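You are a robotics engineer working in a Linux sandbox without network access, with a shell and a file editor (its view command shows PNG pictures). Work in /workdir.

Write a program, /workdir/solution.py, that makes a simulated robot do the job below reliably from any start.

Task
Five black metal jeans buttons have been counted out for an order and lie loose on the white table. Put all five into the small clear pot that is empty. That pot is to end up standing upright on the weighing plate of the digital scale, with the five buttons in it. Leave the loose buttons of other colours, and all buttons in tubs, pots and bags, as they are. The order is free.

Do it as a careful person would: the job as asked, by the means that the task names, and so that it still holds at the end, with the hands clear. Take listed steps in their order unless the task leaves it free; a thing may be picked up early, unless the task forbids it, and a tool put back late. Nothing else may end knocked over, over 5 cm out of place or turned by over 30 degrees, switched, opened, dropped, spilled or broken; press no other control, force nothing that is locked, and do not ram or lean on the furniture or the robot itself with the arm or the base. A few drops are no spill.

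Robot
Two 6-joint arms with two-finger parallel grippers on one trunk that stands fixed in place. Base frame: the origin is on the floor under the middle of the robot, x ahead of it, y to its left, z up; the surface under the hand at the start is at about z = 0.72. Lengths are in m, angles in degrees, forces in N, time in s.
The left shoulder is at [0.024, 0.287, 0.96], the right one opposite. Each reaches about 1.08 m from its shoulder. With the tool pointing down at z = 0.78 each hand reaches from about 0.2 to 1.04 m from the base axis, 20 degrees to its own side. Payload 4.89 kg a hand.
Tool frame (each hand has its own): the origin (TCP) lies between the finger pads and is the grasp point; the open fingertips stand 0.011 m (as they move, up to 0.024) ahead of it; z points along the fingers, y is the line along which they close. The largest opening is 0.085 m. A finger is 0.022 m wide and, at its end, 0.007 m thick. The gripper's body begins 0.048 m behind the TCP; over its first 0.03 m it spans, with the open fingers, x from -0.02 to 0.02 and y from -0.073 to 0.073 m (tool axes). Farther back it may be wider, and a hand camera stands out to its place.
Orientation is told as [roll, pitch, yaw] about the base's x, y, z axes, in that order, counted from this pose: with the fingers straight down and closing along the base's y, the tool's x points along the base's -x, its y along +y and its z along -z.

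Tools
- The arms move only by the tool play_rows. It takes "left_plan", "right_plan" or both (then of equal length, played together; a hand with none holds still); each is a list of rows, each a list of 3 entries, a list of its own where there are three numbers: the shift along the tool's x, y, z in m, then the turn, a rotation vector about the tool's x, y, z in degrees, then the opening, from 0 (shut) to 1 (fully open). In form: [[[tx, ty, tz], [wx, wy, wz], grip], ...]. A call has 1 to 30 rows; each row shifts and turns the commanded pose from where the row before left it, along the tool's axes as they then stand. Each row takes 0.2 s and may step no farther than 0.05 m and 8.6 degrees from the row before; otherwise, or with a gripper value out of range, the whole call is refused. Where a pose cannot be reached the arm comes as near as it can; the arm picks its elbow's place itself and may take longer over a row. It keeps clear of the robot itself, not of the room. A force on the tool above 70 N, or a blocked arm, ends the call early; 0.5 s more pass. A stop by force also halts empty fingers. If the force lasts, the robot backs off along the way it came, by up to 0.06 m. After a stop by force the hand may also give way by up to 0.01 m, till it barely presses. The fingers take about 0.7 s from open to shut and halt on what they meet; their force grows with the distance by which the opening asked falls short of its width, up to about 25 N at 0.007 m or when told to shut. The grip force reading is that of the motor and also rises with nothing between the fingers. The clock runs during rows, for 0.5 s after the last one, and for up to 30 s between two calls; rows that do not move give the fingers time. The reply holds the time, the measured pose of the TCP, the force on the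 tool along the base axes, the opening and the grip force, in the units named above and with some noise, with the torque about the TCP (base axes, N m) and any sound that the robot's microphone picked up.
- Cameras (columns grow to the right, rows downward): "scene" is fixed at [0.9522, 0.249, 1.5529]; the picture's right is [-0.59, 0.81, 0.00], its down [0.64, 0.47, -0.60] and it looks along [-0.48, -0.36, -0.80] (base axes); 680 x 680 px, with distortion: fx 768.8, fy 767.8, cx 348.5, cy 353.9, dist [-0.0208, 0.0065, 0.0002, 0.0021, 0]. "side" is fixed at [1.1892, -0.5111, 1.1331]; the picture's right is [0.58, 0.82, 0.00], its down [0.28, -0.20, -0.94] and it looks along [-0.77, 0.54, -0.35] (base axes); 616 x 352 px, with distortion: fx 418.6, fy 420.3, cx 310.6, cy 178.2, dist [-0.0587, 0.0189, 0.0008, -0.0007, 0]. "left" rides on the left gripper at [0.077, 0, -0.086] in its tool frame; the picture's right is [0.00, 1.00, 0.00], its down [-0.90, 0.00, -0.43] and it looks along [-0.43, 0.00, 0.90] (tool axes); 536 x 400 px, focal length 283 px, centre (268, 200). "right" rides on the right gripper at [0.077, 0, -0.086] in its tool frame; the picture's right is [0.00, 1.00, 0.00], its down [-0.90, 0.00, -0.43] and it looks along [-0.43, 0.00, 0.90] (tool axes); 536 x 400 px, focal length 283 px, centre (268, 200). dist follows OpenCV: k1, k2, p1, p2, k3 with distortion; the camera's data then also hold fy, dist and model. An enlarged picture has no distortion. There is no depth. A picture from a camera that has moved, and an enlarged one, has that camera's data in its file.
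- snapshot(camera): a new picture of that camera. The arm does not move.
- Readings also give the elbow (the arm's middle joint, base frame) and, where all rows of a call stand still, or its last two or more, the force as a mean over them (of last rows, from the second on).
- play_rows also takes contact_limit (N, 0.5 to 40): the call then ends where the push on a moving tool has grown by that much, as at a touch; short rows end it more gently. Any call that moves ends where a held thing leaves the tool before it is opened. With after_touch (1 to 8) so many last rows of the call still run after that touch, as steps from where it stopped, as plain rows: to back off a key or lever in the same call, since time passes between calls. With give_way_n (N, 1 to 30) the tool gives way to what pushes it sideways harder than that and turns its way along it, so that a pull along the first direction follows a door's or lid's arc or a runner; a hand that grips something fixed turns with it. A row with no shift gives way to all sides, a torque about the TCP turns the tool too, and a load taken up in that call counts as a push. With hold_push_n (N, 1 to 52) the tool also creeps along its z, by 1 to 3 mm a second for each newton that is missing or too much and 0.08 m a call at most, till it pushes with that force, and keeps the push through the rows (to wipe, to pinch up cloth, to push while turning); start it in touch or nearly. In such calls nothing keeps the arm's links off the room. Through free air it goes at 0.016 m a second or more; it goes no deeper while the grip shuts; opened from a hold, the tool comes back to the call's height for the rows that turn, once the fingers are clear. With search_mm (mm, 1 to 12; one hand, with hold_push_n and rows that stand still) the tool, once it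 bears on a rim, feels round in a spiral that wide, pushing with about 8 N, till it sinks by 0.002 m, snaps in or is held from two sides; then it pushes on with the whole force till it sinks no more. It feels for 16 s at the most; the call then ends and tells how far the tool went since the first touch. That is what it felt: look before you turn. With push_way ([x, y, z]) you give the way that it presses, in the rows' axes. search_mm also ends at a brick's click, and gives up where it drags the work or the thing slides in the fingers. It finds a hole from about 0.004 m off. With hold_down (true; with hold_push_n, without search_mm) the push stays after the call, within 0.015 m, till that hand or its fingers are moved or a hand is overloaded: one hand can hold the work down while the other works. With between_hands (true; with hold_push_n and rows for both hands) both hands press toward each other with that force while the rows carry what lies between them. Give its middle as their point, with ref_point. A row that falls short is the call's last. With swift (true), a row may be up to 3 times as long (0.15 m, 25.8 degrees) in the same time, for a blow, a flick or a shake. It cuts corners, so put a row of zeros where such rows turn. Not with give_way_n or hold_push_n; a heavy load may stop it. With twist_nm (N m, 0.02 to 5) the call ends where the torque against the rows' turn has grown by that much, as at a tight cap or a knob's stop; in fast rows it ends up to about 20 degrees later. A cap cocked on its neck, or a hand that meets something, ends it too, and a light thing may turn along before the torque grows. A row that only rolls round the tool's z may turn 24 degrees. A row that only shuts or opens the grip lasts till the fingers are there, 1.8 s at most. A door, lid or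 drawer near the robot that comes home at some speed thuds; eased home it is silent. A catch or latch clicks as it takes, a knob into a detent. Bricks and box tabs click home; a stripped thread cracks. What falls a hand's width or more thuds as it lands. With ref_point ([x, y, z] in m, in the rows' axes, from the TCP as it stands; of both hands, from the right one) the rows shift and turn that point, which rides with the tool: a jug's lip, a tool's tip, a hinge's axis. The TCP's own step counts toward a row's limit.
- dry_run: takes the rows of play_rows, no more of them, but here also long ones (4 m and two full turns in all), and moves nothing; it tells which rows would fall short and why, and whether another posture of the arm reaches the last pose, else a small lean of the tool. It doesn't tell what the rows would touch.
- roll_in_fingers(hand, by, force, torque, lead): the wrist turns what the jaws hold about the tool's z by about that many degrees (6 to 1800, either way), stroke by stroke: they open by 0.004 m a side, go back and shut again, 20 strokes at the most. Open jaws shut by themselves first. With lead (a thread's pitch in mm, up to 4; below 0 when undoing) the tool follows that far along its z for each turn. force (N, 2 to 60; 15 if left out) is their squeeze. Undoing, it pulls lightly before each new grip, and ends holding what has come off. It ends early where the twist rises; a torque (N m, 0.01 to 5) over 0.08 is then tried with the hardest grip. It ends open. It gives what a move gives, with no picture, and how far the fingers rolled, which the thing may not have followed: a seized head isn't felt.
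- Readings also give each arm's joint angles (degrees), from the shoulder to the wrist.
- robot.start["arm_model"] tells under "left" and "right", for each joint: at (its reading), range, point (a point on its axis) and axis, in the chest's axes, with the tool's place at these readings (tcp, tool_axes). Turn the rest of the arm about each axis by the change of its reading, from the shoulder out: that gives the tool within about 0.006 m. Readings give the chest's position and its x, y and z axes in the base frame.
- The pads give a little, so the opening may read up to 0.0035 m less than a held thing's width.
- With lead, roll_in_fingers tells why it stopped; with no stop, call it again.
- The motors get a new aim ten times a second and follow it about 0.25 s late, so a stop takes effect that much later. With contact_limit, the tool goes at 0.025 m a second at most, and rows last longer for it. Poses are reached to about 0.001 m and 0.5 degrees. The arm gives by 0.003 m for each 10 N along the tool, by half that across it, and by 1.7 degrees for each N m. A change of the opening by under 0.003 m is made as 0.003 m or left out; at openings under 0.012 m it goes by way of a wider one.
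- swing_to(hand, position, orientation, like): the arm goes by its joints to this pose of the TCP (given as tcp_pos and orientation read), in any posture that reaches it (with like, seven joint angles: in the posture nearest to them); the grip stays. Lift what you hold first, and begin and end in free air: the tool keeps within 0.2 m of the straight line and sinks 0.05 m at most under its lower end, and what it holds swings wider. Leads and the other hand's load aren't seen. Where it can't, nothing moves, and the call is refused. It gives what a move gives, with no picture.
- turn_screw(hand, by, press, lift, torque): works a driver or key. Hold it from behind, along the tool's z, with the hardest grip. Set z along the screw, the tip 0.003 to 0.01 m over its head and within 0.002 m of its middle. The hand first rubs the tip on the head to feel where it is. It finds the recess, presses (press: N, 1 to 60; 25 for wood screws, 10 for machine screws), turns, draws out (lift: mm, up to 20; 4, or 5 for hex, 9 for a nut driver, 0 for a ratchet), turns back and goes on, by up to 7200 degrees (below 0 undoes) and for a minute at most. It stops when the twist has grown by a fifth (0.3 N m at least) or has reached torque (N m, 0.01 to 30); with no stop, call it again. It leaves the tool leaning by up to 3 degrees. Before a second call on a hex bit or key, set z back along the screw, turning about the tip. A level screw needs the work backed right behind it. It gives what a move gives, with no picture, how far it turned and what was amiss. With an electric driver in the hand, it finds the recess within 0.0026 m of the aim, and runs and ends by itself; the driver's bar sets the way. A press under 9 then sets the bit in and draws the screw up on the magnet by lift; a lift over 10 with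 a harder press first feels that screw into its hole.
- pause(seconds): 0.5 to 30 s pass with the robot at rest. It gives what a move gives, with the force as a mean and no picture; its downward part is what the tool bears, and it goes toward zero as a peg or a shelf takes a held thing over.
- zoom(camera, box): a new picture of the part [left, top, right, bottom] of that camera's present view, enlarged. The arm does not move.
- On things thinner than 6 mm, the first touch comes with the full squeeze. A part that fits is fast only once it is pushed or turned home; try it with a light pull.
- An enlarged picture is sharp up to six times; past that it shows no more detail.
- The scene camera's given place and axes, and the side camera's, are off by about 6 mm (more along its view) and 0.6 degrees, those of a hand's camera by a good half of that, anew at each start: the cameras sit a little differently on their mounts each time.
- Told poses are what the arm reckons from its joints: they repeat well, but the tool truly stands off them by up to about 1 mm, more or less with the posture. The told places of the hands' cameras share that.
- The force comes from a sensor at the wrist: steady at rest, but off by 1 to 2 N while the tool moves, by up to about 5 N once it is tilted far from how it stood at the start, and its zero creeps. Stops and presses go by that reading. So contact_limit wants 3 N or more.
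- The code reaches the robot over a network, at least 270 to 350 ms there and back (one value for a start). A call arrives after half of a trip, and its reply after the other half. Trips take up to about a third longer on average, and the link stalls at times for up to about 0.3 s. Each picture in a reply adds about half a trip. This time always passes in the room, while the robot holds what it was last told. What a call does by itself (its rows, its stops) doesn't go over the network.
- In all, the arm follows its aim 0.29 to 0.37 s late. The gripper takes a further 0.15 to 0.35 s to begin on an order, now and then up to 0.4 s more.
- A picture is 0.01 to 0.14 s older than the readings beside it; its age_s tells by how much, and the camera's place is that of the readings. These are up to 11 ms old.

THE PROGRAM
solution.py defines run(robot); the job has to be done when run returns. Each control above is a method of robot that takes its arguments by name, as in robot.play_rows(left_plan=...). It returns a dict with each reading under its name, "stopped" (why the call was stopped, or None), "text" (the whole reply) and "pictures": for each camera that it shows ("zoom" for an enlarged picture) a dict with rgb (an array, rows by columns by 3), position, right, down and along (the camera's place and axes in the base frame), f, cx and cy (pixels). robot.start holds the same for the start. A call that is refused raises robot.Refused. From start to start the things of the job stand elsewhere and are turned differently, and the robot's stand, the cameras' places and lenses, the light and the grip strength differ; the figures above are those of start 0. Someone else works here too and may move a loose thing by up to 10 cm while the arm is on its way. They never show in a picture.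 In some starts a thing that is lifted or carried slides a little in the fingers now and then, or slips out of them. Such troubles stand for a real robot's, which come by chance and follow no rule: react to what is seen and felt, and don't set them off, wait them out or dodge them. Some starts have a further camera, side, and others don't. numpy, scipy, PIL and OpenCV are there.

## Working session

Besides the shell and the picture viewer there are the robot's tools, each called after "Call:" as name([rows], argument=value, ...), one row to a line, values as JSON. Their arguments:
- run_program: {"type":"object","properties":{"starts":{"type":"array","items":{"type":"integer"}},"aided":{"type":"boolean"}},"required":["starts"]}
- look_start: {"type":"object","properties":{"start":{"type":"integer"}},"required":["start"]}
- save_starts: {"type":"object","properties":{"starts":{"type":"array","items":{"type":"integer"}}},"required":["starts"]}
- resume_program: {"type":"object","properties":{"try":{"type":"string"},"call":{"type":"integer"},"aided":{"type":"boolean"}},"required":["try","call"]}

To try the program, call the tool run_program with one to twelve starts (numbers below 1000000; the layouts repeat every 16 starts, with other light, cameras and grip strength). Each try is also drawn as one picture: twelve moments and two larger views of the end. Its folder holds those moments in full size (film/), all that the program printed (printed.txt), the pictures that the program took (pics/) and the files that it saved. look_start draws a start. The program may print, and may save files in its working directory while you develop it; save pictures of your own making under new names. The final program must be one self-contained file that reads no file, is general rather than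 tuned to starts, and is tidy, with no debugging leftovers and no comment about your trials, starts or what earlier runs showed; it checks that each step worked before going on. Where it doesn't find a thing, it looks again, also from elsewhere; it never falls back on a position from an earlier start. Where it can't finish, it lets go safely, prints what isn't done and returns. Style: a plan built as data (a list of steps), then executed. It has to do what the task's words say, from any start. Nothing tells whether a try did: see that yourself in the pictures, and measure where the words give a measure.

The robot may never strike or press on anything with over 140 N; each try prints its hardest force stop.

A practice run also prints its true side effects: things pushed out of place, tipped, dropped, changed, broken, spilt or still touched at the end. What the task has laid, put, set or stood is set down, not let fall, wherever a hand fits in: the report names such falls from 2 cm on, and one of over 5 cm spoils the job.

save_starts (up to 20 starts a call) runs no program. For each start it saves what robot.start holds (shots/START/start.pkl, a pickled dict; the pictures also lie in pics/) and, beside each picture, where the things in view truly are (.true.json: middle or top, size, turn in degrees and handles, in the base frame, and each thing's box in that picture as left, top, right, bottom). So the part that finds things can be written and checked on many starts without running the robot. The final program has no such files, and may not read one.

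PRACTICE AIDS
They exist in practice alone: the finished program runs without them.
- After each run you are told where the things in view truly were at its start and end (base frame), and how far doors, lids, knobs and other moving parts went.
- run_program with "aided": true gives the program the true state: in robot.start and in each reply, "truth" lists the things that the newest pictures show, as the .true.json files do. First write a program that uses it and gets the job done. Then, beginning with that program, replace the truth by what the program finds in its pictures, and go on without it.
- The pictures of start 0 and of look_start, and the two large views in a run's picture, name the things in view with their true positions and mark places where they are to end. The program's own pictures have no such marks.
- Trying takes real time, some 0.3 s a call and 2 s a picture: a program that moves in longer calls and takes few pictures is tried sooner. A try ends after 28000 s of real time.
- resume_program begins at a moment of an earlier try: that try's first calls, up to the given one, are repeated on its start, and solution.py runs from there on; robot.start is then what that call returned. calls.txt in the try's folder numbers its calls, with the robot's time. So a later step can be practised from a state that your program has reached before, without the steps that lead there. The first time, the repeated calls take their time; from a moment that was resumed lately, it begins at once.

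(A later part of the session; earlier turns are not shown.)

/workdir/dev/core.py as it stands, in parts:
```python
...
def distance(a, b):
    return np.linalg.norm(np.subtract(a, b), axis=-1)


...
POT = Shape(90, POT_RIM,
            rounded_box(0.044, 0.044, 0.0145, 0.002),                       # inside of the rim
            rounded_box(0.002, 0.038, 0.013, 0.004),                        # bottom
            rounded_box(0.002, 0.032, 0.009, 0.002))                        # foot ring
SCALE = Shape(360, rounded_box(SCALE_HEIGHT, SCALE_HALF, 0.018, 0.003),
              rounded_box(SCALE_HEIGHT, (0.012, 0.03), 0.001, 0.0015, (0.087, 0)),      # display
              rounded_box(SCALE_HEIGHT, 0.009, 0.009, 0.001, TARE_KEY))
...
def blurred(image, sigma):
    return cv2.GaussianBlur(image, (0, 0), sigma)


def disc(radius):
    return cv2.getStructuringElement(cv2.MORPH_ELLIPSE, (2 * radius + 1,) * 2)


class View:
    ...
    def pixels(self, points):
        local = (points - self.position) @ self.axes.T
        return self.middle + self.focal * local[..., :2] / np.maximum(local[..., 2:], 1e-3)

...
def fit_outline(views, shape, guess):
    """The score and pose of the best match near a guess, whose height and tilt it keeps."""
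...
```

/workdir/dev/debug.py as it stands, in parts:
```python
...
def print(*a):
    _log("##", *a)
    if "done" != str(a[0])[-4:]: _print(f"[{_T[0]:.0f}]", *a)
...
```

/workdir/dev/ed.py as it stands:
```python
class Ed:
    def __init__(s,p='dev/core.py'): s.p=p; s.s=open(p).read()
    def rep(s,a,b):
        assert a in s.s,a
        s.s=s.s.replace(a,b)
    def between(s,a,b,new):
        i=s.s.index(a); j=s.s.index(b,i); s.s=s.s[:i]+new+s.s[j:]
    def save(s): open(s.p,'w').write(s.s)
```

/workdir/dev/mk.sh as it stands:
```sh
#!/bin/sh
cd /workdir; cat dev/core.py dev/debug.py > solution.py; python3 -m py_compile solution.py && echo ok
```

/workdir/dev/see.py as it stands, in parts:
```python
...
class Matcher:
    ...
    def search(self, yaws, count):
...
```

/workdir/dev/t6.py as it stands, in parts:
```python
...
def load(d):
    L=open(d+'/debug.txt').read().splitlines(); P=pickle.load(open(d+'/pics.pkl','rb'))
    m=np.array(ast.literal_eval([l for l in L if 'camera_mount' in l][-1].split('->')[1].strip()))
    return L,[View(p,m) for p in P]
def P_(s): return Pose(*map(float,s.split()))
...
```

```bash
cd /workdir && cat > dev/e3.py <<'E'
import sys; sys.path.insert(0,'dev')
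from ed import Ed
e=Ed()
e.between('''        value = blurred(self.rgb.max(2), 1)
''','''    @cached_property
    def edges''','''        value = blurred(self.rgb.max(2), 1)
        top = int(self.pixels(self.given_position + FINGERS_BEGIN @ self.given_axes)[1])
        dark = np.uint8(value[top:] < 0.5 * np.percentile(value, 80))
        dark = cv2.morphologyEx(dark, cv2.MORPH_OPEN, disc(2))
        labels = cv2.connectedComponents(dark)[1]
        fingers = cv2.dilate(np.float32(np.isin(labels, labels[-1]) & dark), disc(4))
        return 1 - np.pad(fingers, ((top, 0), (0, 0)))

''')
e.rep('''CAMERA_UP = 0.110
''','''CAMERA_UP = 0.110
FINGERS_BEGIN = np.array([0, 0.012, 0.128])     # just above their tips, in that camera's axes
''')
e.save()
E
python dev/e3.py; cat > dev/t15.py <<'E'
import sys; sys.path.insert(0,'dev')
from t6 import *
for d in sorted(sum((glob.glob(a) for a in sys.argv[1:]),[])):
    L,V=load(d); R={'POT':[],'SCALE':[]}; ps=[]; ss=[]
    for a,l in zip(L,L[1:]):
        m=re.search(r'is_still_there \[V(\d+) (POT|SCALE) P\(([^)]*)\)\]  -> (\w+)',l)
        if m:
            p=P_(m[3]); s,f=fit_outline([V[int(m[1])]],getattr(core,m[2]),p); r=float(re.search(r'-> \[\[([-\d.]+)',a)[1])
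            R[m[2]].append((s,s/max(r,.01),distance(f.xy,p.xy)*1000))
        if 'fit_free' in l: ps.append(float(re.search(r'-> \[\[([-\d.]+)',a)[1]))
        if 'inspect_scale' in l: ss.append(float(re.search(r'-> \[\[([-\d.]+)',a)[1]))
    print(d[5:],*["%s s%.2f r%.2f d%.1f"%(k,*np.min(v,0)[:2],np.max(v,0)[2]) for k,v in R.items()],'| pot first %.2f min %.2f last %.2f scale %.2f'%(ps[0],min(ps),ps[-1],min(ss)))
E
OMP_NUM_THREADS=1 python dev/t15.py 'runs/015_*' 'runs/017_*'
```

```text
015_start10 POT s0.53 r1.00 d2.7 SCALE s0.65 r1.00 d0.1 | pot first 0.80 min 0.69 last 0.69 scale 0.85
015_start11 POT s0.66 r0.98 d1.7 SCALE s0.59 r0.94 d1.0 | pot first 0.83 min 0.70 last 0.70 scale 0.86
015_start12 POT s0.65 r1.00 d2.3 SCALE s0.70 r1.00 d1.4 | pot first 0.78 min 0.61 last 0.61 scale 0.84
015_start13 POT s-0.00 r-0.00 d8.6 SCALE s0.64 r0.96 d1.7 | pot first 0.82 min 0.61 last 0.71 scale 0.86
015_start14 POT s0.59 r0.89 d1.6 SCALE s0.60 r0.94 d1.3 | pot first 0.68 min 0.61 last 0.61 scale 0.85
015_start15 POT s0.45 r1.00 d1.1 SCALE s0.52 r0.92 d0.7 | pot first 0.66 min 0.57 last 0.61 scale 0.82
015_start17 POT s0.51 r1.00 d1.8 SCALE s0.58 r1.00 d0.8 | pot first 0.60 min 0.49 last 0.49 scale 0.88
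015_start19 POT s0.46 r1.00 d2.4 SCALE s0.57 r1.00 d1.0 | pot first 0.55 min 0.44 last 0.47 scale 0.74
017_start18 POT s0.43 r0.98 d2.3 SCALE s0.52 r1.00 d1.1 | pot first 0.52 min 0.16 last 0.50 scale 0.76
017_start20 POT s0.59 r1.00 d2.4 SCALE s0.66 r1.00 d0.3 | pot first 0.80 min 0.62 last 0.64 scale 0.71
017_start23 POT s0.42 r0.99 d1.9 SCALE s0.67 r1.00 d0.5 | pot first 0.71 min 0.42 last 0.47 scale 0.68
017_start25 POT s0.50 r1.00 d1.2 SCALE s0.66 r1.00 d1.6 | pot first 0.76 min 0.22 last 0.57 scale 0.73
017_start28 POT s0.56 r0.95 d1.6 SCALE s0.69 r0.99 d0.2 | pot first 0.78 min 0.28 last 0.56 scale 0.82
017_start31 POT s0.58 r1.00 d2.5 SCALE s0.64 r0.99 d0.5 | pot first 0.83 min 0.33 last 0.60 scale 0.83
017_start37 POT s0.47 r0.97 d1.9 SCALE s0.57 r0.95 d0.2 | pot first 0.66 min 0.47 last 0.49 scale 0.80
017_start42 POT s0.49 r0.79 d4.1 SCALE s0.62 r1.00 d0.8 | pot first 0.81 min 0.16 last 0.60 scale 0.83
```

```bash
cd /workdir && dev/mk.sh
```

```text
ok
```

Call:
run_program(starts=[56,57,58,59,60,61,62,63,64,65,66,67])

```text
start 56: the program ran to its end; ended at 239 s after 124 calls; force stops 0; side effects: none; picture: runs/018_start56/film.png
truly, at the start (base frame, m): 17 mm jeans button middle [0.595, 0.044, 0.724], turned 38.0 degrees; weighing pot middle [0.473, -0.007, 0.742], turned 97.0 degrees; 17 mm jeans button middle [0.477, -0.094, 0.724], turned -147.0 degrees; 17 mm jeans button middle [0.549, 0.13, 0.724], turned 11.0 degrees; 17 mm jeans button middle [0.663, 0.089, 0.724], turned -147.0 degrees; 17 mm jeans button middle [0.554, 0.021, 0.724], turned -172.0 degrees; digital scale pan top [0.797, 0.051, 0.738], turned 86.0 degrees; marker pen middle [0.664, 0.303, 0.729], turned 80.0 degrees; ink pad middle [0.75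, 0.395, 0.728], turned 90.0 degrees; packing slip middle [0.62, 0.395, 0.72], its own corners [[0.657, 0.343, 0.72], [0.657, 0.447, 0.72], [0.583, 0.447, 0.72], [0.583, 0.343, 0.72]], 100% lying open; marker cap middle [0.615, 0.31, 0.73], turned 80.0 degrees; folded cloth middle [0.537, -0.288, 0.722], its own corners [[0.662, -0.406, 0.721], [0.662, -0.163, 0.721], [0.596, -0.162, 0.722], [0.586, -0.414, 0.721]], 61% lying open; 17 mm jeans button middle [0.68, -0.32, 0.73], turned 29.0 degrees; 17 mm bronze jeans button middle [0.686, -0.362, 0.739], turned -36.0 degrees; 14 mm shank button middle [0.686, -0.306, 0.727], turned -129.0 degrees; 20 mm copper jeans button middle [0.692, -0.337, 0.733], turned -21.0 degrees
truly, at the end (base frame, m): 17 mm jeans button middle [0.815, 0.042, 0.745], turned 27.0 degrees; weighing pot middle [0.796, 0.052, 0.76], turned 86.0 degrees; 17 mm jeans button middle [0.774, 0.067, 0.745], turned -82.0 degrees; 17 mm jeans button middle [0.791, 0.043, 0.745], turned -2.0 degrees; 17 mm jeans button middle [0.816, 0.063, 0.745], turned 117.0 degrees; 17 mm jeans button middle [0.771, 0.044, 0.745], turned 176.0 degrees; digital scale pan top [0.797, 0.051, 0.738], turned 86.0 degrees; big tub lid middle [0.488, 0.29, 0.725], turned 90.0 degrees; packing slip middle [0.62, 0.395, 0.72], its own corners [[0.657, 0.343, 0.72], [0.657, 0.447, 0.72], [0.583, 0.447, 0.72], [0.583, 0.343, 0.72]], 100% lying open; folded cloth middle [0.537, -0.288, 0.722], its own corners [[0.662, -0.406, 0.721], [0.662, -0.163, 0.721], [0.596, -0.162, 0.722], [0.586, -0.414, 0.721]], 61% lying open; marker cap middle [0.615, 0.31, 0.73], turned 80.0 degrees; 17 mm jeans button middle [0.679, -0.391, 0.737], turned 156.0 degrees; 17 mm jeans button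 middle [0.681, -0.413, 0.737], turned -53.0 degrees; 17 mm jeans button middle [0.691, -0.387, 0.742], turned 170.0 degrees; 17 mm bronze jeans button middle [0.686, -0.362, 0.739], turned -36.0 degrees; 14 mm shank button middle [0.698, -0.37, 0.741], turned -63.0 degrees
truly, parts that move: digital scale tare button slides from 0 (shut) to 2 (open) mm: -0 at the start, -0 to -0 on the way, -0 at the end
[130] put button 4 into the pot: what the hand held has slipped out
[238] The job is done.

start 57: the program ran to its end; ended at 233 s after 124 calls; force stops 0; side effects: none; picture: runs/018_start57/film.png
truly, at the start (base frame, m): 17 mm jeans button middle [0.757, 0.022, 0.724], turned -123.0 degrees; weighing pot middle [0.637, -0.123, 0.742], turned 172.0 degrees; 17 mm jeans button middle [0.596, 0.029, 0.724], turned 13.0 degrees; 17 mm jeans button middle [0.718, -0.106, 0.724], turned -173.0 degrees; 17 mm jeans button middle [0.602, 0.106, 0.724], turned 92.0 degrees; 17 mm jeans button middle [0.715, 0.032, 0.724], turned 41.0 degrees; digital scale pan top [0.897, 0.002, 0.738], turned 86.0 degrees; 17 mm bronze jeans button middle [0.787, -0.411, 0.739], turned -36.0 degrees; big button tub middle [0.836, -0.38, 0.764], turned 89.0 degrees; 17 mm jeans button middle [0.78, -0.369, 0.73], turned 29.0 degrees; 14 mm shank button middle [0.775, -0.387, 0.73], turned -75.0 degrees; 20 mm copper jeans button middle [0.792, -0.387, 0.733], turned -21.0 degrees; 14 mm shank button middle [0.79, -0.399, 0.735], turned 100.0 degrees; 14 mm shank button middle [0.786, -0.356, 0.727], turned -129.0 degrees; folded cloth middle [0.638, -0.338, 0.722], its own corners [[0.762, -0.456, 0.721], [0.762, -0.213, 0.721], [0.696, -0.212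, 0.722], [0.687, -0.464, 0.721]], 61% lying open; 14 mm shank button middle [0.799, -0.404, 0.737], turned 153.0 degrees
truly, at the end (base frame, m): 17 mm jeans button middle [0.926, -0.011, 0.745], turned -31.0 degrees; weighing pot middle [0.898, 0.003, 0.76], turned 176.0 degrees; 17 mm jeans button middle [0.886, 0.014, 0.745], turned -7.0 degrees; 17 mm jeans button middle [0.886, -0.008, 0.745], turned 177.0 degrees; 17 mm jeans button middle [0.928, 0.011, 0.745], turned 176.0 degrees; 17 mm jeans button middle [0.907, 0.013, 0.745], turned 58.0 degrees; digital scale pan top [0.897, 0.002, 0.738], turned 86.0 degrees; folded cloth middle [0.638, -0.338, 0.722], its own corners [[0.762, -0.456, 0.721], [0.762, -0.213, 0.721], [0.696, -0.212, 0.722], [0.687, -0.464, 0.721]], 61% lying open; big tub lid middle [0.588, 0.24, 0.725], turned 90.0 degrees; pot lid middle [0.355, 0.22, 0.725], turned 90.0 degrees; packing slip middle [0.72, 0.345, 0.72], its own corners [[0.757, 0.293, 0.72], [0.757, 0.397, 0.72], [0.683, 0.397, 0.72], [0.683, 0.293, 0.72]], 100% lying open; marker cap middle [0.715, 0.26, 0.73], turned 80.0 degrees; 14 mm shank button middle [0.777, -0.451, 0.743], turned -45.0 degrees; 14 mm shank button middle [0.774, -0.451, 0.737], turned -104.0 degrees; 17 mm jeans button middle [0.779, -0.441, 0.737], turned 156.0 degrees; 17 mm bronze jeans button middle [0.787, -0.411, 0.739], turned -36.0 degrees
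truly, parts that move: digital scale tare button slides from 0 (shut) to 2 (open) mm: -0 at the start, -0 to -0 on the way, -0 at the end
[99] put button 3 into the pot: what the hand held has slipped out
[233] The job is done.

start 58: the program ran to its end; ended at 253 s after 131 calls; force stops 0; side effects: none; picture: runs/018_start58/film.png
truly, at the start (base frame, m): 17 mm jeans button middle [0.679, -0.023, 0.724], turned -3.0 degrees; weighing pot middle [0.576, -0.134, 0.742], turned 69.0 degrees; 17 mm jeans button middle [0.632, -0.031, 0.724], turned 176.0 degrees; 17 mm jeans button middle [0.484, -0.053, 0.724], turned -70.0 degrees; 17 mm jeans button middle [0.515, 0.106, 0.724], turned -114.0 degrees; 17 mm jeans button middle [0.523, 0.009, 0.724], turned 139.0 degrees; digital scale pan top [0.847, 0.001, 0.738], turned 86.0 degrees; marker cap middle [0.665, 0.26, 0.73], turned 80.0 degrees; big tub lid middle [0.538, 0.24, 0.725], turned 90.0 degrees; marker pen middle [0.714, 0.253, 0.729], turned 80.0 degrees; packing slip middle [0.67, 0.345, 0.72], its own corners [[0.707, 0.293, 0.72], [0.707, 0.397, 0.72], [0.633, 0.397, 0.72], [0.633, 0.293, 0.72]], 100% lying open; small parcel middle [0.69, 0.12, 0.737], turned 94.0 degrees; 20 mm bronze jeans button middle [0.787, 0.186, 0.727], turned -98.0 degrees; sorting pot middle [0.805, 0.175, 0.742], turned 84.0 degrees; 20 mm bronze jeans button middle [0.787, 0.164, 0.727], turned -150.0 degrees; ink pad middle [0.8, 0.345, 0.728], turned 90.0 degrees
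truly, at the end (base frame, m): 17 mm jeans button middle [0.879, 0.021, 0.745], turned 42.0 degrees; weighing pot middle [0.848, 0.001, 0.76], turned 85.0 degrees; 17 mm jeans button middle [0.84, -0.01, 0.745], turned 176.0 degrees; 17 mm jeans button middle [0.876, -0.021, 0.745], turned -31.0 degrees; 17 mm jeans button middle [0.877, 0.0, 0.745], turned -122.0 degrees; 17 mm jeans button middle [0.857, 0.023, 0.745], turned 142.0 degrees; digital scale pan top [0.847, 0.001, 0.738], turned 86.0 degrees; folded cloth middle [0.587, -0.338, 0.722], its own corners [[0.712, -0.456, 0.721], [0.712, -0.213, 0.721], [0.646, -0.212, 0.722], [0.636, -0.464, 0.721]], 61% lying open; big tub lid middle [0.538, 0.24, 0.725], turned 90.0 degrees; packing slip middle [0.67, 0.345, 0.72], its own corners [[0.707, 0.293, 0.72], [0.707, 0.397, 0.72], [0.633, 0.397, 0.72], [0.633, 0.293, 0.72]], 100% lying open; 14 mm shank button middle [0.727, -0.451, 0.743], turned -45.0 degrees; 17 mm jeans button middle [0.729, -0.441, 0.737], turned 156.0 degrees; marker cap middle [0.665, 0.26, 0.73], turned 80.0 degrees; 17 mm bronze jeans button middle [0.736, -0.412, 0.739], turned -36.0 degrees; 14 mm shank button middle [0.735, -0.425, 0.738], turned -57.0 degrees; 17 mm jeans button middle [0.731, -0.463, 0.737], turned -53.0 degrees
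truly, parts that move: digital scale tare button slides from 0 (shut) to 2 (open) mm: -0 at the start, -0 to -0 on the way, -0 at the end
[212] stand the pot on the weighing plate: not yet
[223] find button 1: not yet
[252] The job is done.

start 59: the program ran to its end; ended at 212 s after 109 calls; force stops 0; side effects: none; picture: runs/018_start59/film.png
truly, at the start (base frame, m): 17 mm jeans button middle [0.483, 0.004, 0.724], turned 21.0 degrees; weighing pot middle [0.519, -0.17, 0.742], turned -76.0 degrees; 17 mm jeans button middle [0.469, 0.039, 0.724], turned 142.0 degrees; 17 mm jeans button middle [0.661, -0.053, 0.724], turned 17.0 degrees; 17 mm jeans button middle [0.52, -0.066, 0.724], turned -136.0 degrees; 17 mm jeans button middle [0.576, -0.012, 0.724], turned -145.0 degrees; digital scale pan top [0.847, -0.049, 0.738], turned 86.0 degrees; big button tub middle [0.786, -0.431, 0.764], turned 88.0 degrees; 17 mm bronze jeans button middle [0.736, -0.462, 0.739], turned -36.0 degrees; 20 mm copper jeans button middle [0.742, -0.437, 0.733], turned -21.0 degrees; 17 mm jeans button middle [0.73, -0.42, 0.73], turned 29.0 degrees; 14 mm shank button middle [0.725, -0.437, 0.73], turned -76.0 degrees; 14 mm shank button middle [0.74, -0.449, 0.735], turned 100.0 degrees; 14 mm shank button middle [0.749, -0.454, 0.737], turned 152.0 degrees; 14 mm shank button middle [0.748, -0.47, 0.741], turned -63.0 degrees; 14 mm shank button middle [0.736, -0.406, 0.727], turned -129.0 degrees
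truly, at the end (base frame, m): 17 mm jeans button middle [0.869, -0.06, 0.745], turned 54.0 degrees; weighing pot middle [0.848, -0.048, 0.76], turned -94.0 degrees; 17 mm jeans button middle [0.846, -0.059, 0.745], turned 115.0 degrees; 17 mm jeans button middle [0.871, -0.038, 0.745], turned -3.0 degrees; 17 mm jeans button middle [0.826, -0.057, 0.745], turned -154.0 degrees; 17 mm jeans button middle [0.827, -0.035, 0.745], turned -165.0 degrees; digital scale pan top [0.847, -0.049, 0.738], turned 86.0 degrees; folded cloth middle [0.587, -0.388, 0.722], its own corners [[0.712, -0.506, 0.721], [0.712, -0.263, 0.721], [0.646, -0.262, 0.722], [0.636, -0.514, 0.721]], 61% lying open; big tub lid middle [0.538, 0.19, 0.725], turned 90.0 degrees; packing slip middle [0.67, 0.295, 0.72], its own corners [[0.707, 0.243, 0.72], [0.707, 0.347, 0.72], [0.633, 0.347, 0.72], [0.633, 0.243, 0.72]], 100% lying open; 14 mm shank button middle [0.727, -0.501, 0.743], turned -45.0 degrees; 14 mm shank button middle [0.725, -0.437, 0.73], turned -76.0 degrees; 17 mm bronze jeans button middle [0.736, -0.462, 0.739], turned -36.0 degrees; 17 mm jeans button middle [0.729, -0.491, 0.737], turned 156.0 degrees; 17 mm jeans button middle [0.73, -0.42, 0.73], turned 29.0 degrees; 14 mm shank button middle [0.735, -0.475, 0.738], turned -57.0 degrees
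truly, parts that move: digital scale tare button slides from 0 (shut) to 2 (open) mm: -0 at the start, -0 to -0 on the way, -0 at the end
[211] The job is done.

start 60: the program ran to its end; ended at 198 s after 109 calls; force stops 0; side effects: none; picture: runs/018_start60/film.png
truly, at the start (base frame, m): 17 mm jeans button middle [0.523, -0.106, 0.724], turned 164.0 degrees; weighing pot middle [0.723, -0.099, 0.742], turned -168.0 degrees; 17 mm jeans button middle [0.676, 0.1, 0.724], turned 30.0 degrees; 17 mm jeans button middle [0.617, 0.04, 0.724], turned -46.0 degrees; 17 mm jeans button middle [0.528, 0.067, 0.724], turned 99.0 degrees; 17 mm jeans button middle [0.642, -0.085, 0.724], turned -118.0 degrees; digital scale pan top [0.897, 0.002, 0.738], turned 86.0 degrees; folded cloth middle [0.638, -0.338, 0.722], its own corners [[0.762, -0.456, 0.721], [0.762, -0.213, 0.721], [0.696, -0.212, 0.722], [0.687, -0.464, 0.721]], 61% lying open; 14 mm shank button middle [0.775, -0.387, 0.73], turned -75.0 degrees; 17 mm jeans button middle [0.78, -0.369, 0.73], turned 29.0 degrees; 17 mm bronze jeans button middle [0.787, -0.411, 0.739], turned -36.0 degrees; 14 mm shank button middle [0.786, -0.356, 0.727], turned -129.0 degrees; 20 mm copper jeans button middle [0.792, -0.387, 0.733], turned -21.0 degrees; 14 mm shank button middle [0.79, -0.399, 0.735], turned 100.0 degrees; 14 mm shank button middle [0.786, -0.425, 0.738], turned -57.0 degrees; 14 mm shank button middle [0.777, -0.451, 0.743], turned -45.0 degrees
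truly, at the end (base frame, m): 17 mm jeans button middle [0.921, -0.009, 0.745], turned 148.0 degrees; weighing pot middle [0.898, 0.004, 0.76], turned 176.0 degrees; 17 mm jeans button middle [0.921, 0.013, 0.745], turned -63.0 degrees; 17 mm jeans button middle [0.878, 0.016, 0.745], turned -63.0 degrees; 17 mm jeans button middle [0.896, -0.006, 0.745], turned 83.0 degrees; 17 mm jeans button middle [0.876, -0.006, 0.745], turned -123.0 degrees; digital scale pan top [0.897, 0.002, 0.738], turned 86.0 degrees; folded cloth middle [0.638, -0.338, 0.722], its own corners [[0.762, -0.456, 0.721], [0.762, -0.213, 0.721], [0.696, -0.212, 0.722], [0.687, -0.464, 0.721]], 61% lying open; big tub lid middle [0.588, 0.24, 0.725], turned 90.0 degrees; pot lid middle [0.355, 0.22, 0.725], turned 90.0 degrees; packing slip middle [0.72, 0.345, 0.72], its own corners [[0.757, 0.293, 0.72], [0.757, 0.397, 0.72], [0.683, 0.397, 0.72], [0.683, 0.293, 0.72]], 100% lying open; marker cap middle [0.715, 0.26, 0.73], turned 80.0 degrees; 14 mm shank button middle [0.777, -0.451, 0.743], turned -45.0 degrees; 14 mm shank button middle [0.774, -0.451, 0.737], turned -104.0 degrees; 17 mm jeans button middle [0.779, -0.441, 0.737], turned 156.0 degrees; 17 mm bronze jeans button middle [0.787, -0.411, 0.739], turned -36.0 degrees
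truly, parts that move: digital scale tare button slides from 0 (shut) to 2 (open) mm: -0 at the start, -0 to -0 on the way, -0 at the end
[198] The job is done.

start 61: the program ran to its end; ended at 192 s after 109 calls; force stops 0; side effects: none; picture: runs/018_start61/film.png
truly, at the start (base frame, m): 17 mm jeans button middle [0.578, 0.015, 0.724], turned -150.0 degrees; weighing pot middle [0.585, -0.111, 0.742], turned 91.0 degrees; 17 mm jeans button middle [0.505, -0.109, 0.724], turned -112.0 degrees; 17 mm jeans button middle [0.509, -0.222, 0.724], turned 9.0 degrees; 17 mm jeans button middle [0.545, -0.221, 0.724], turned 135.0 degrees; 17 mm jeans button middle [0.487, 0.013, 0.724], turned 45.0 degrees; digital scale pan top [0.847, -0.049, 0.738], turned 86.0 degrees; 17 mm bronze jeans button middle [0.736, -0.462, 0.739], turned -36.0 degrees; 14 mm shank button middle [0.727, -0.501, 0.743], turned -45.0 degrees; 14 mm shank button middle [0.735, -0.475, 0.738], turned -57.0 degrees; 14 mm shank button middle [0.748, -0.47, 0.741], turned -63.0 degrees; 17 mm jeans button middle [0.741, -0.487, 0.742], turned 170.0 degrees; 17 mm jeans button middle [0.729, -0.491, 0.737], turned 156.0 degrees; 14 mm shank button middle [0.725, -0.437, 0.73], turned -76.0 degrees; 20 mm copper jeans button middle [0.742, -0.437, 0.733], turned -21.0 degrees; big button tub middle [0.786, -0.431, 0.764], turned 88.0 degrees
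truly, at the end (base frame, m): 17 mm jeans button middle [0.87, -0.061, 0.745], turned -155.0 degrees; weighing pot middle [0.847, -0.049, 0.76], turned 86.0 degrees; 17 mm jeans button middle [0.827, -0.056, 0.745], turned -124.0 degrees; 17 mm jeans button middle [0.872, -0.038, 0.745], turned -3.0 degrees; 17 mm jeans button middle [0.828, -0.035, 0.745], turned 114.0 degrees; 17 mm jeans button middle [0.849, -0.06, 0.745], turned 56.0 degrees; digital scale pan top [0.847, -0.049, 0.738], turned 86.0 degrees; folded cloth middle [0.587, -0.388, 0.722], its own corners [[0.712, -0.506, 0.721], [0.712, -0.263, 0.721], [0.646, -0.262, 0.722], [0.636, -0.514, 0.721]], 61% lying open; big tub lid middle [0.538, 0.19, 0.725], turned 90.0 degrees; packing slip middle [0.67, 0.295, 0.72], its own corners [[0.707, 0.243, 0.72], [0.707, 0.347, 0.72], [0.633, 0.347, 0.72], [0.633, 0.243, 0.72]], 100% lying open; 14 mm shank button middle [0.727, -0.501, 0.743], turned -45.0 degrees; 14 mm shank button middle [0.725, -0.437, 0.73], turned -76.0 degrees; 17 mm bronze jeans button middle [0.736, -0.462, 0.739], turned -36.0 degrees; 17 mm jeans button middle [0.729, -0.491, 0.737], turned 156.0 degrees; 14 mm shank button middle [0.735, -0.475, 0.738], turned -57.0 degrees; 17 mm jeans button middle [0.73, -0.42, 0.73], turned 29.0 degrees
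truly, parts that move: digital scale tare button slides from 0 (shut) to 2 (open) mm: -0 at the start, -0 to -0 on the way, -0 at the end
[192] The job is done.

start 62: the program ran to its end; ended at 211 s after 109 calls; force stops 0; side effects: none; picture: runs/018_start62/film.png
truly, at the start (base frame, m): 17 mm jeans button middle [0.474, -0.102, 0.724], turned -121.0 degrees; weighing pot middle [0.664, -0.125, 0.742], turned 5.0 degrees; 17 mm jeans button middle [0.53, -0.13, 0.724], turned 93.0 degrees; 17 mm jeans button middle [0.55, 0.078, 0.724], turned -155.0 degrees; 17 mm jeans button middle [0.531, -0.166, 0.724], turned 165.0 degrees; 17 mm jeans button middle [0.673, 0.038, 0.724], turned 169.0 degrees; digital scale pan top [0.847, 0.002, 0.738], turned 86.0 degrees; marker pen middle [0.714, 0.253, 0.729], turned 80.0 degrees; folded cloth middle [0.588, -0.338, 0.722], its own corners [[0.712, -0.456, 0.721], [0.712, -0.213, 0.721], [0.646, -0.212, 0.722], [0.637, -0.464, 0.721]], 61% lying open; marker cap middle [0.665, 0.26, 0.73], turned 80.0 degrees; small parcel middle [0.69, 0.12, 0.737], turned 94.0 degrees; sorting pot middle [0.805, 0.175, 0.742], turned 84.0 degrees; 20 mm bronze jeans button middle [0.787, 0.186, 0.727], turned -98.0 degrees; 20 mm bronze jeans button middle [0.787, 0.164, 0.727], turned -150.0 degrees; 20 mm bronze jeans button middle [0.805, 0.175, 0.727], turned 104.0 degrees; 20 mm bronze jeans button middle [0.823, 0.186, 0.727], turned 12.0 degrees
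truly, at the end (base frame, m): 17 mm jeans button middle [0.87, 0.011, 0.745], turned -122.0 degrees; weighing pot middle [0.847, 0.002, 0.76], turned -4.0 degrees; 17 mm jeans button middle [0.822, -0.007, 0.745], turned -3.0 degrees; 17 mm jeans button middle [0.843, -0.009, 0.745], turned 175.0 degrees; 17 mm jeans button middle [0.826, 0.014, 0.745], turned 179.0 degrees; 17 mm jeans button middle [0.866, -0.011, 0.745], turned 56.0 degrees; digital scale pan top [0.847, 0.002, 0.738], turned 86.0 degrees; folded cloth middle [0.588, -0.338, 0.722], its own corners [[0.712, -0.456, 0.721], [0.712, -0.213, 0.721], [0.646, -0.212, 0.722], [0.637, -0.464, 0.721]], 61% lying open; big tub lid middle [0.538, 0.24, 0.725], turned 90.0 degrees; packing slip middle [0.67, 0.345, 0.72], its own corners [[0.707, 0.293, 0.72], [0.707, 0.397, 0.72], [0.633, 0.397, 0.72], [0.633, 0.293, 0.72]], 100% lying open; 14 mm shank button middle [0.727, -0.451, 0.743], turned -45.0 degrees; 17 mm jeans button middle [0.729, -0.441, 0.737], turned 156.0 degrees; marker cap middle [0.665, 0.26, 0.73], turned 80.0 degrees; 17 mm bronze jeans button middle [0.737, -0.411, 0.739], turned -36.0 degrees; 14 mm shank button middle [0.736, -0.425, 0.738], turned -57.0 degrees; 14 mm shank button middle [0.725, -0.387, 0.73], turned -75.0 degrees
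truly, parts that move: digital scale tare button slides from 0 (shut) to 2 (open) mm: -0 at the start, -0 to -0 on the way, -0 at the end
[210] The job is done.

start 63: the program ran to its end; ended at 202 s after 109 calls; force stops 0; side effects: none; picture: runs/018_start63/film.png
truly, at the start (base frame, m): 17 mm jeans button middle [0.596, 0.104, 0.724], turned 90.0 degrees; weighing pot middle [0.666, -0.125, 0.742], turned -39.0 degrees; 17 mm jeans button middle [0.719, 0.026, 0.724], turned 41.0 degrees; 17 mm jeans button middle [0.549, -0.132, 0.724], turned 171.0 degrees; 17 mm jeans button middle [0.542, -0.082, 0.724], turned -10.0 degrees; 17 mm jeans button middle [0.579, 0.019, 0.724], turned -178.0 degrees; digital scale pan top [0.847, 0.001, 0.738], turned 86.0 degrees; folded cloth middle [0.587, -0.338, 0.722], its own corners [[0.712, -0.456, 0.721], [0.712, -0.213, 0.721], [0.646, -0.212, 0.722], [0.636, -0.464, 0.721]], 61% lying open; 14 mm shank button middle [0.736, -0.356, 0.727], turned -129.0 degrees; 17 mm jeans button middle [0.73, -0.37, 0.73], turned 29.0 degrees; 14 mm shank button middle [0.725, -0.387, 0.73], turned -76.0 degrees; 20 mm copper jeans button middle [0.742, -0.387, 0.733], turned -21.0 degrees; 20 mm bronze jeans button middle [0.757, -0.365, 0.728], turned -31.0 degrees; 17 mm bronze jeans button middle [0.736, -0.412, 0.739], turned -36.0 degrees; 17 mm jeans button middle [0.752, -0.378, 0.729], turned -68.0 degrees; big button tub middle [0.786, -0.381, 0.764], turned 88.0 degrees
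truly, at the end (base frame, m): 17 mm jeans button middle [0.846, -0.007, 0.745], turned 0.0 degrees; weighing pot middle [0.847, 0.002, 0.76], turned -94.0 degrees; 17 mm jeans button middle [0.872, -0.007, 0.745], turned 56.0 degrees; 17 mm jeans button middle [0.826, -0.007, 0.745], turned 116.0 degrees; 17 mm jeans button middle [0.828, 0.015, 0.745], turned -64.0 degrees; 17 mm jeans button middle [0.871, 0.014, 0.745], turned 118.0 degrees; digital scale pan top [0.847, 0.001, 0.738], turned 86.0 degrees; folded cloth middle [0.587, -0.338, 0.722], its own corners [[0.712, -0.456, 0.721], [0.712, -0.213, 0.721], [0.646, -0.212, 0.722], [0.636, -0.464, 0.721]], 61% lying open; big tub lid middle [0.538, 0.24, 0.725], turned 90.0 degrees; packing slip middle [0.67, 0.345, 0.72], its own corners [[0.707, 0.293, 0.72], [0.707, 0.397, 0.72], [0.633, 0.397, 0.72], [0.633, 0.293, 0.72]], 100% lying open; 14 mm shank button middle [0.727, -0.451, 0.743], turned -45.0 degrees; 17 mm jeans button middle [0.729, -0.441, 0.737], turned 156.0 degrees; marker cap middle [0.665, 0.26, 0.73], turned 80.0 degrees; 17 mm bronze jeans button middle [0.736, -0.412, 0.739], turned -36.0 degrees; 14 mm shank button middle [0.725, -0.387, 0.73], turned -76.0 degrees; 14 mm shank button middle [0.727, -0.428, 0.729], turned 37.0 degrees
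truly, parts that move: digital scale tare button slides from 0 (shut) to 2 (open) mm: -0 at the start, -0 to -0 on the way, -0 at the end
[202] The job is done.

start 64: the program ran to its end; ended at 241 s after 142 calls; force stops 0; side effects: none; picture: runs/018_start64/film.png
truly, at the start (base frame, m): 17 mm jeans button middle [0.452, -0.036, 0.724], turned 148.0 degrees; weighing pot middle [0.574, -0.128, 0.742], turned -176.0 degrees; 17 mm jeans button middle [0.58, 0.008, 0.724], turned -17.0 degrees; 17 mm jeans button middle [0.424, -0.167, 0.724], turned -175.0 degrees; 17 mm jeans button middle [0.578, -0.028, 0.724], turned 96.0 degrees; 17 mm jeans button middle [0.545, 0.102, 0.724], turned -90.0 degrees; digital scale pan top [0.797, 0.002, 0.738], turned 86.0 degrees; marker pen middle [0.664, 0.253, 0.729], turned 80.0 degrees; marker cap middle [0.615, 0.26, 0.73], turned 80.0 degrees; ink pad middle [0.75, 0.345, 0.728], turned 90.0 degrees; sorting pot middle [0.755, 0.175, 0.742], turned 84.0 degrees; packing slip middle [0.62, 0.345, 0.72], its own corners [[0.657, 0.293, 0.72], [0.657, 0.397, 0.72], [0.583, 0.397, 0.72], [0.583, 0.293, 0.72]], 100% lying open; 20 mm bronze jeans button middle [0.737, 0.186, 0.727], turned -98.0 degrees; 20 mm bronze jeans button middle [0.755, 0.175, 0.727], turned 104.0 degrees; 20 mm bronze jeans button middle [0.773, 0.186, 0.727], turned 12.0 degrees; 20 mm bronze jeans button middle [0.737, 0.164, 0.727], turned -150.0 degrees
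truly, at the end (base frame, m): 17 mm jeans button middle [0.452, -0.036, 0.724], turned 148.0 degrees; weighing pot middle [0.798, 0.002, 0.76], turned 176.0 degrees; 17 mm jeans button middle [0.778, 0.015, 0.745], turned -23.0 degrees; 17 mm jeans button middle [0.424, -0.167, 0.724], turned -175.0 degrees; 17 mm jeans button middle [0.775, -0.007, 0.745], turned 28.0 degrees; 17 mm jeans button middle [0.545, 0.102, 0.724], turned -90.0 degrees; digital scale pan top [0.797, 0.002, 0.738], turned 86.0 degrees; folded cloth middle [0.538, -0.338, 0.722], its own corners [[0.662, -0.456, 0.721], [0.662, -0.213, 0.721], [0.596, -0.212, 0.722], [0.587, -0.464, 0.721]], 61% lying open; packing slip middle [0.62, 0.345, 0.72], its own corners [[0.657, 0.293, 0.72], [0.657, 0.397, 0.72], [0.583, 0.397, 0.72], [0.583, 0.293, 0.72]], 100% lying open; 14 mm shank button middle [0.677, -0.451, 0.743], turned -45.0 degrees; big tub lid middle [0.488, 0.24, 0.725], turned 90.0 degrees; 14 mm shank button middle [0.674, -0.451, 0.737], turned -104.0 degrees; 17 mm jeans button middle [0.679, -0.441, 0.737], turned 156.0 degrees; 17 mm bronze jeans button middle [0.687, -0.411, 0.739], turned -36.0 degrees; 14 mm shank button middle [0.686, -0.425, 0.738], turned -57.0 degrees; 17 mm jeans button middle [0.691, -0.437, 0.742], turned 170.0 degrees
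truly, parts that move: digital scale tare button slides from 0 (shut) to 2 (open) mm: -0 at the start, -0 to -0 on the way, -0 at the end
[85] pick up button 3: the pot has moved near the button
[99] pick up button 3: the pot has moved near the button
[112] pick up button 3: the pot has moved near the button
[126] pick up button 3: the pot has moved near the button
[140] pick up button 3: the pot has moved near the button
[154] pick up button 3: the pot has moved near the button
[168] pick up button 3: the pot has moved near the button
[182] pick up button 3: the pot has moved near the button
[196] pick up button 4: the pot has moved near the button
[240] Not done: find button 3; make room at button 3; pick up button 3; put button 3 into the pot; find button 4; make room at button 4; pick up button 4; put button 4 into the pot; find button 5; make room at button 5; pick up button 5; put button 5 into the pot

start 65: the program ran to its end; ended at 208 s after 109 calls; force stops 0; side effects: none; picture: runs/018_start65/film.png
truly, at the start (base frame, m): 17 mm jeans button middle [0.423, -0.137, 0.724], turned -103.0 degrees; weighing pot middle [0.54, -0.067, 0.742], turned 3.0 degrees; 17 mm jeans button middle [0.562, 0.064, 0.724], turned 66.0 degrees; 17 mm jeans button middle [0.414, -0.041, 0.724], turned -57.0 degrees; 17 mm jeans button middle [0.565, 0.015, 0.724], turned 108.0 degrees; 17 mm jeans button middle [0.625, 0.014, 0.724], turned 131.0 degrees; digital scale pan top [0.797, 0.001, 0.738], turned 86.0 degrees; marker cap middle [0.615, 0.26, 0.73], turned 80.0 degrees; big button tub middle [0.736, -0.381, 0.764], turned 88.0 degrees; marker pen middle [0.664, 0.253, 0.729], turned 80.0 degrees; 14 mm shank button middle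 [0.677, -0.451, 0.743], turned -45.0 degrees; 17 mm bronze jeans button middle [0.686, -0.412, 0.739], turned -36.0 degrees; 14 mm shank button middle [0.698, -0.42, 0.741], turned -63.0 degrees; 17 mm jeans button middle [0.691, -0.437, 0.742], turned 170.0 degrees; 14 mm shank button middle [0.685, -0.425, 0.738], turned -57.0 degrees; 17 mm jeans button middle [0.717, -0.404, 0.741], turned 157.0 degrees
truly, at the end (base frame, m): 17 mm jeans button middle [0.797, 0.014, 0.745], turned -122.0 degrees; weighing pot middle [0.798, 0.003, 0.76], turned -4.0 degrees; 17 mm jeans button middle [0.821, 0.013, 0.745], turned 35.0 degrees; 17 mm jeans button middle [0.82, -0.01, 0.745], turned -65.0 degrees; 17 mm jeans button middle [0.778, -0.007, 0.745], turned 31.0 degrees; 17 mm jeans button middle [0.777, 0.016, 0.745], turned 149.0 degrees; digital scale pan top [0.797, 0.001, 0.738], turned 86.0 degrees; folded cloth middle [0.537, -0.338, 0.722], its own corners [[0.662, -0.456, 0.721], [0.662, -0.213, 0.721], [0.596, -0.212, 0.722], [0.586, -0.464, 0.721]], 61% lying open; packing slip middle [0.62, 0.345, 0.72], its own corners [[0.657, 0.293, 0.72], [0.657, 0.397, 0.72], [0.583, 0.397, 0.72], [0.583, 0.293, 0.72]], 100% lying open; 14 mm shank button middle [0.677, -0.451, 0.743], turned -45.0 degrees; big tub lid middle [0.488, 0.24, 0.725], turned 90.0 degrees; 17 mm jeans button middle [0.679, -0.441, 0.737], turned 156.0 degrees; 17 mm bronze jeans button middle [0.686, -0.412, 0.739], turned -36.0 degrees; 14 mm shank button middle [0.685, -0.425, 0.738], turned -57.0 degrees; 17 mm jeans button middle [0.691, -0.437, 0.742], turned 170.0 degrees; 14 mm shank button middle [0.675, -0.387, 0.73], turned -76.0 degrees
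truly, parts that move: digital scale tare button slides from 0 (shut) to 2 (open) mm: -0 at the start, -0 to -0 on the way, -0 at the end
[208] The job is done.

start 66: the program ran to its end; ended at 198 s after 109 calls; force stops 0; side effects: none; picture: runs/018_start66/film.png
truly, at the start (base frame, m): 17 mm jeans button middle [0.552, -0.064, 0.724], turned 61.0 degrees; weighing pot middle [0.64, -0.11, 0.742], turned 102.0 degrees; 17 mm jeans button middle [0.574, 0.061, 0.724], turned 85.0 degrees; 17 mm jeans button middle [0.572, -0.013, 0.724], turned -150.0 degrees; 17 mm jeans button middle [0.505, -0.069, 0.724], turned 15.0 degrees; 17 mm jeans button middle [0.63, -0.029, 0.724], turned -116.0 degrees; digital scale pan top [0.847, 0.001, 0.738], turned 86.0 degrees; big tub lid middle [0.538, 0.24, 0.725], turned 90.0 degrees; marker cap middle [0.665, 0.26, 0.73], turned 80.0 degrees; small parcel middle [0.69, 0.12, 0.737], turned 94.0 degrees; folded cloth middle [0.587, -0.338, 0.722], its own corners [[0.712, -0.456, 0.721], [0.712, -0.213, 0.721], [0.646, -0.212, 0.722], [0.636, -0.464, 0.721]], 61% lying open; marker pen middle [0.714, 0.253, 0.729], turned 80.0 degrees; packing slip middle [0.67, 0.345, 0.72], its own corners [[0.707, 0.293, 0.72], [0.707, 0.397, 0.72], [0.633, 0.397, 0.72], [0.633, 0.293, 0.72]], 100% lying open; 14 mm shank button middle [0.736, -0.356, 0.727], turned -129.0 degrees; 17 mm jeans button middle [0.73, -0.37, 0.73], turned 29.0 degrees; 14 mm shank button middle [0.725, -0.387, 0.73], turned -76.0 degrees
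truly, at the end (base frame, m): 17 mm jeans button middle [0.827, 0.015, 0.745], turned 57.0 degrees; weighing pot middle [0.847, 0.002, 0.76], turned 86.0 degrees; 17 mm jeans button middle [0.848, 0.013, 0.745], turned 57.0 degrees; 17 mm jeans button middle [0.869, -0.01, 0.745], turned 175.0 degrees; 17 mm jeans button middle [0.871, 0.01, 0.745], turned -2.0 degrees; 17 mm jeans button middle [0.827, -0.008, 0.745], turned -65.0 degrees; digital scale pan top [0.847, 0.001, 0.738], turned 86.0 degrees; folded cloth middle [0.587, -0.338, 0.722], its own corners [[0.712, -0.456, 0.721], [0.712, -0.213, 0.721], [0.646, -0.212, 0.722], [0.636, -0.464, 0.721]], 61% lying open; big tub lid middle [0.538, 0.24, 0.725], turned 90.0 degrees; packing slip middle [0.67, 0.345, 0.72], its own corners [[0.707, 0.293, 0.72], [0.707, 0.397, 0.72], [0.633, 0.397, 0.72], [0.633, 0.293, 0.72]], 100% lying open; 14 mm shank button middle [0.727, -0.451, 0.743], turned -45.0 degrees; 17 mm jeans button middle [0.729, -0.441, 0.737], turned 156.0 degrees; marker cap middle [0.665, 0.26, 0.73], turned 80.0 degrees; 17 mm bronze jeans button middle [0.736, -0.412, 0.739], turned -36.0 degrees; 14 mm shank button middle [0.735, -0.425, 0.738], turned -57.0 degrees; 14 mm shank button middle [0.725, -0.387, 0.73], turned -76.0 degrees
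truly, parts that move: digital scale tare button slides from 0 (shut) to 2 (open) mm: -0 at the start, -0 to -0 on the way, -0 at the end
[198] The job is done.

start 67: the program ran to its end; ended at 197 s after 109 calls; force stops 0; side effects: none; picture: runs/018_start67/film.png
truly, at the start (base frame, m): 17 mm jeans button middle [0.531, -0.139, 0.724], turned 24.0 degrees; weighing pot middle [0.657, -0.051, 0.742], turned 106.0 degrees; 17 mm jeans button middle [0.589, 0.14, 0.724], turned -29.0 degrees; 17 mm jeans button middle [0.52, 0.032, 0.724], turned -141.0 degrees; 17 mm jeans button middle [0.552, 0.093, 0.724], turned -32.0 degrees; 17 mm jeans button middle [0.47, -0.049, 0.724], turned -24.0 degrees; digital scale pan top [0.847, 0.051, 0.738], turned 86.0 degrees; big button tub middle [0.786, -0.331, 0.764], turned 88.0 degrees; 17 mm jeans button middle [0.73, -0.32, 0.73], turned 29.0 degrees; 14 mm shank button middle [0.736, -0.306, 0.727], turned -129.0 degrees; 20 mm copper jeans button middle [0.742, -0.337, 0.733], turned -21.0 degrees; 14 mm shank button middle [0.725, -0.337, 0.73], turned -76.0 degrees; 17 mm bronze jeans button middle [0.736, -0.362, 0.739], turned -36.0 degrees; 20 mm bronze jeans button middle [0.757, -0.315, 0.728], turned -31.0 degrees; 14 mm shank button middle [0.74, -0.349, 0.735], turned 100.0 degrees; 17 mm jeans button middle [0.757, -0.345, 0.737], turned -38.0 degrees
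truly, at the end (base frame, m): 17 mm jeans button middle [0.825, 0.044, 0.745], turned -64.0 degrees; weighing pot middle [0.846, 0.053, 0.76], turned 86.0 degrees; 17 mm jeans button middle [0.846, 0.043, 0.745], turned -61.0 degrees; 17 mm jeans button middle [0.825, 0.065, 0.745], turned -162.0 degrees; 17 mm jeans button middle [0.869, 0.042, 0.745], turned -63.0 degrees; 17 mm jeans button middle [0.87, 0.063, 0.745], turned -63.0 degrees; digital scale pan top [0.847, 0.051, 0.738], turned 86.0 degrees; big tub lid middle [0.538, 0.29, 0.725], turned 90.0 degrees; folded cloth middle [0.587, -0.288, 0.722], its own corners [[0.712, -0.406, 0.721], [0.712, -0.163, 0.721], [0.646, -0.162, 0.722], [0.636, -0.414, 0.721]], 61% lying open; packing slip middle [0.67, 0.395, 0.72], its own corners [[0.707, 0.343, 0.72], [0.707, 0.447, 0.72], [0.633, 0.447, 0.72], [0.633, 0.343, 0.72]], 100% lying open; marker cap middle [0.665, 0.31, 0.73], turned 80.0 degrees; 14 mm shank button middle [0.727, -0.401, 0.743], turned -45.0 degrees; folded cloth middle [0.588, -0.61, 0.721], its own corners [[0.489, -0.791, 0.721], [0.499, -0.438, 0.721], [0.504, -0.444, 0.722], [0.495, -0.788, 0.722]], 54% lying open; pot lid middle [0.305, 0.27, 0.725], turned 90.0 degrees; 14 mm shank button middle [0.724, -0.401, 0.737], turned -104.0 degrees; 17 mm jeans button middle [0.729, -0.391, 0.737], turned 156.0 degrees
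truly, parts that move: digital scale tare button slides from 0 (shut) to 2 (open) mm: -0 at the start, -0 to -0 on the way, -0 at the end
[197] The job is done.
```

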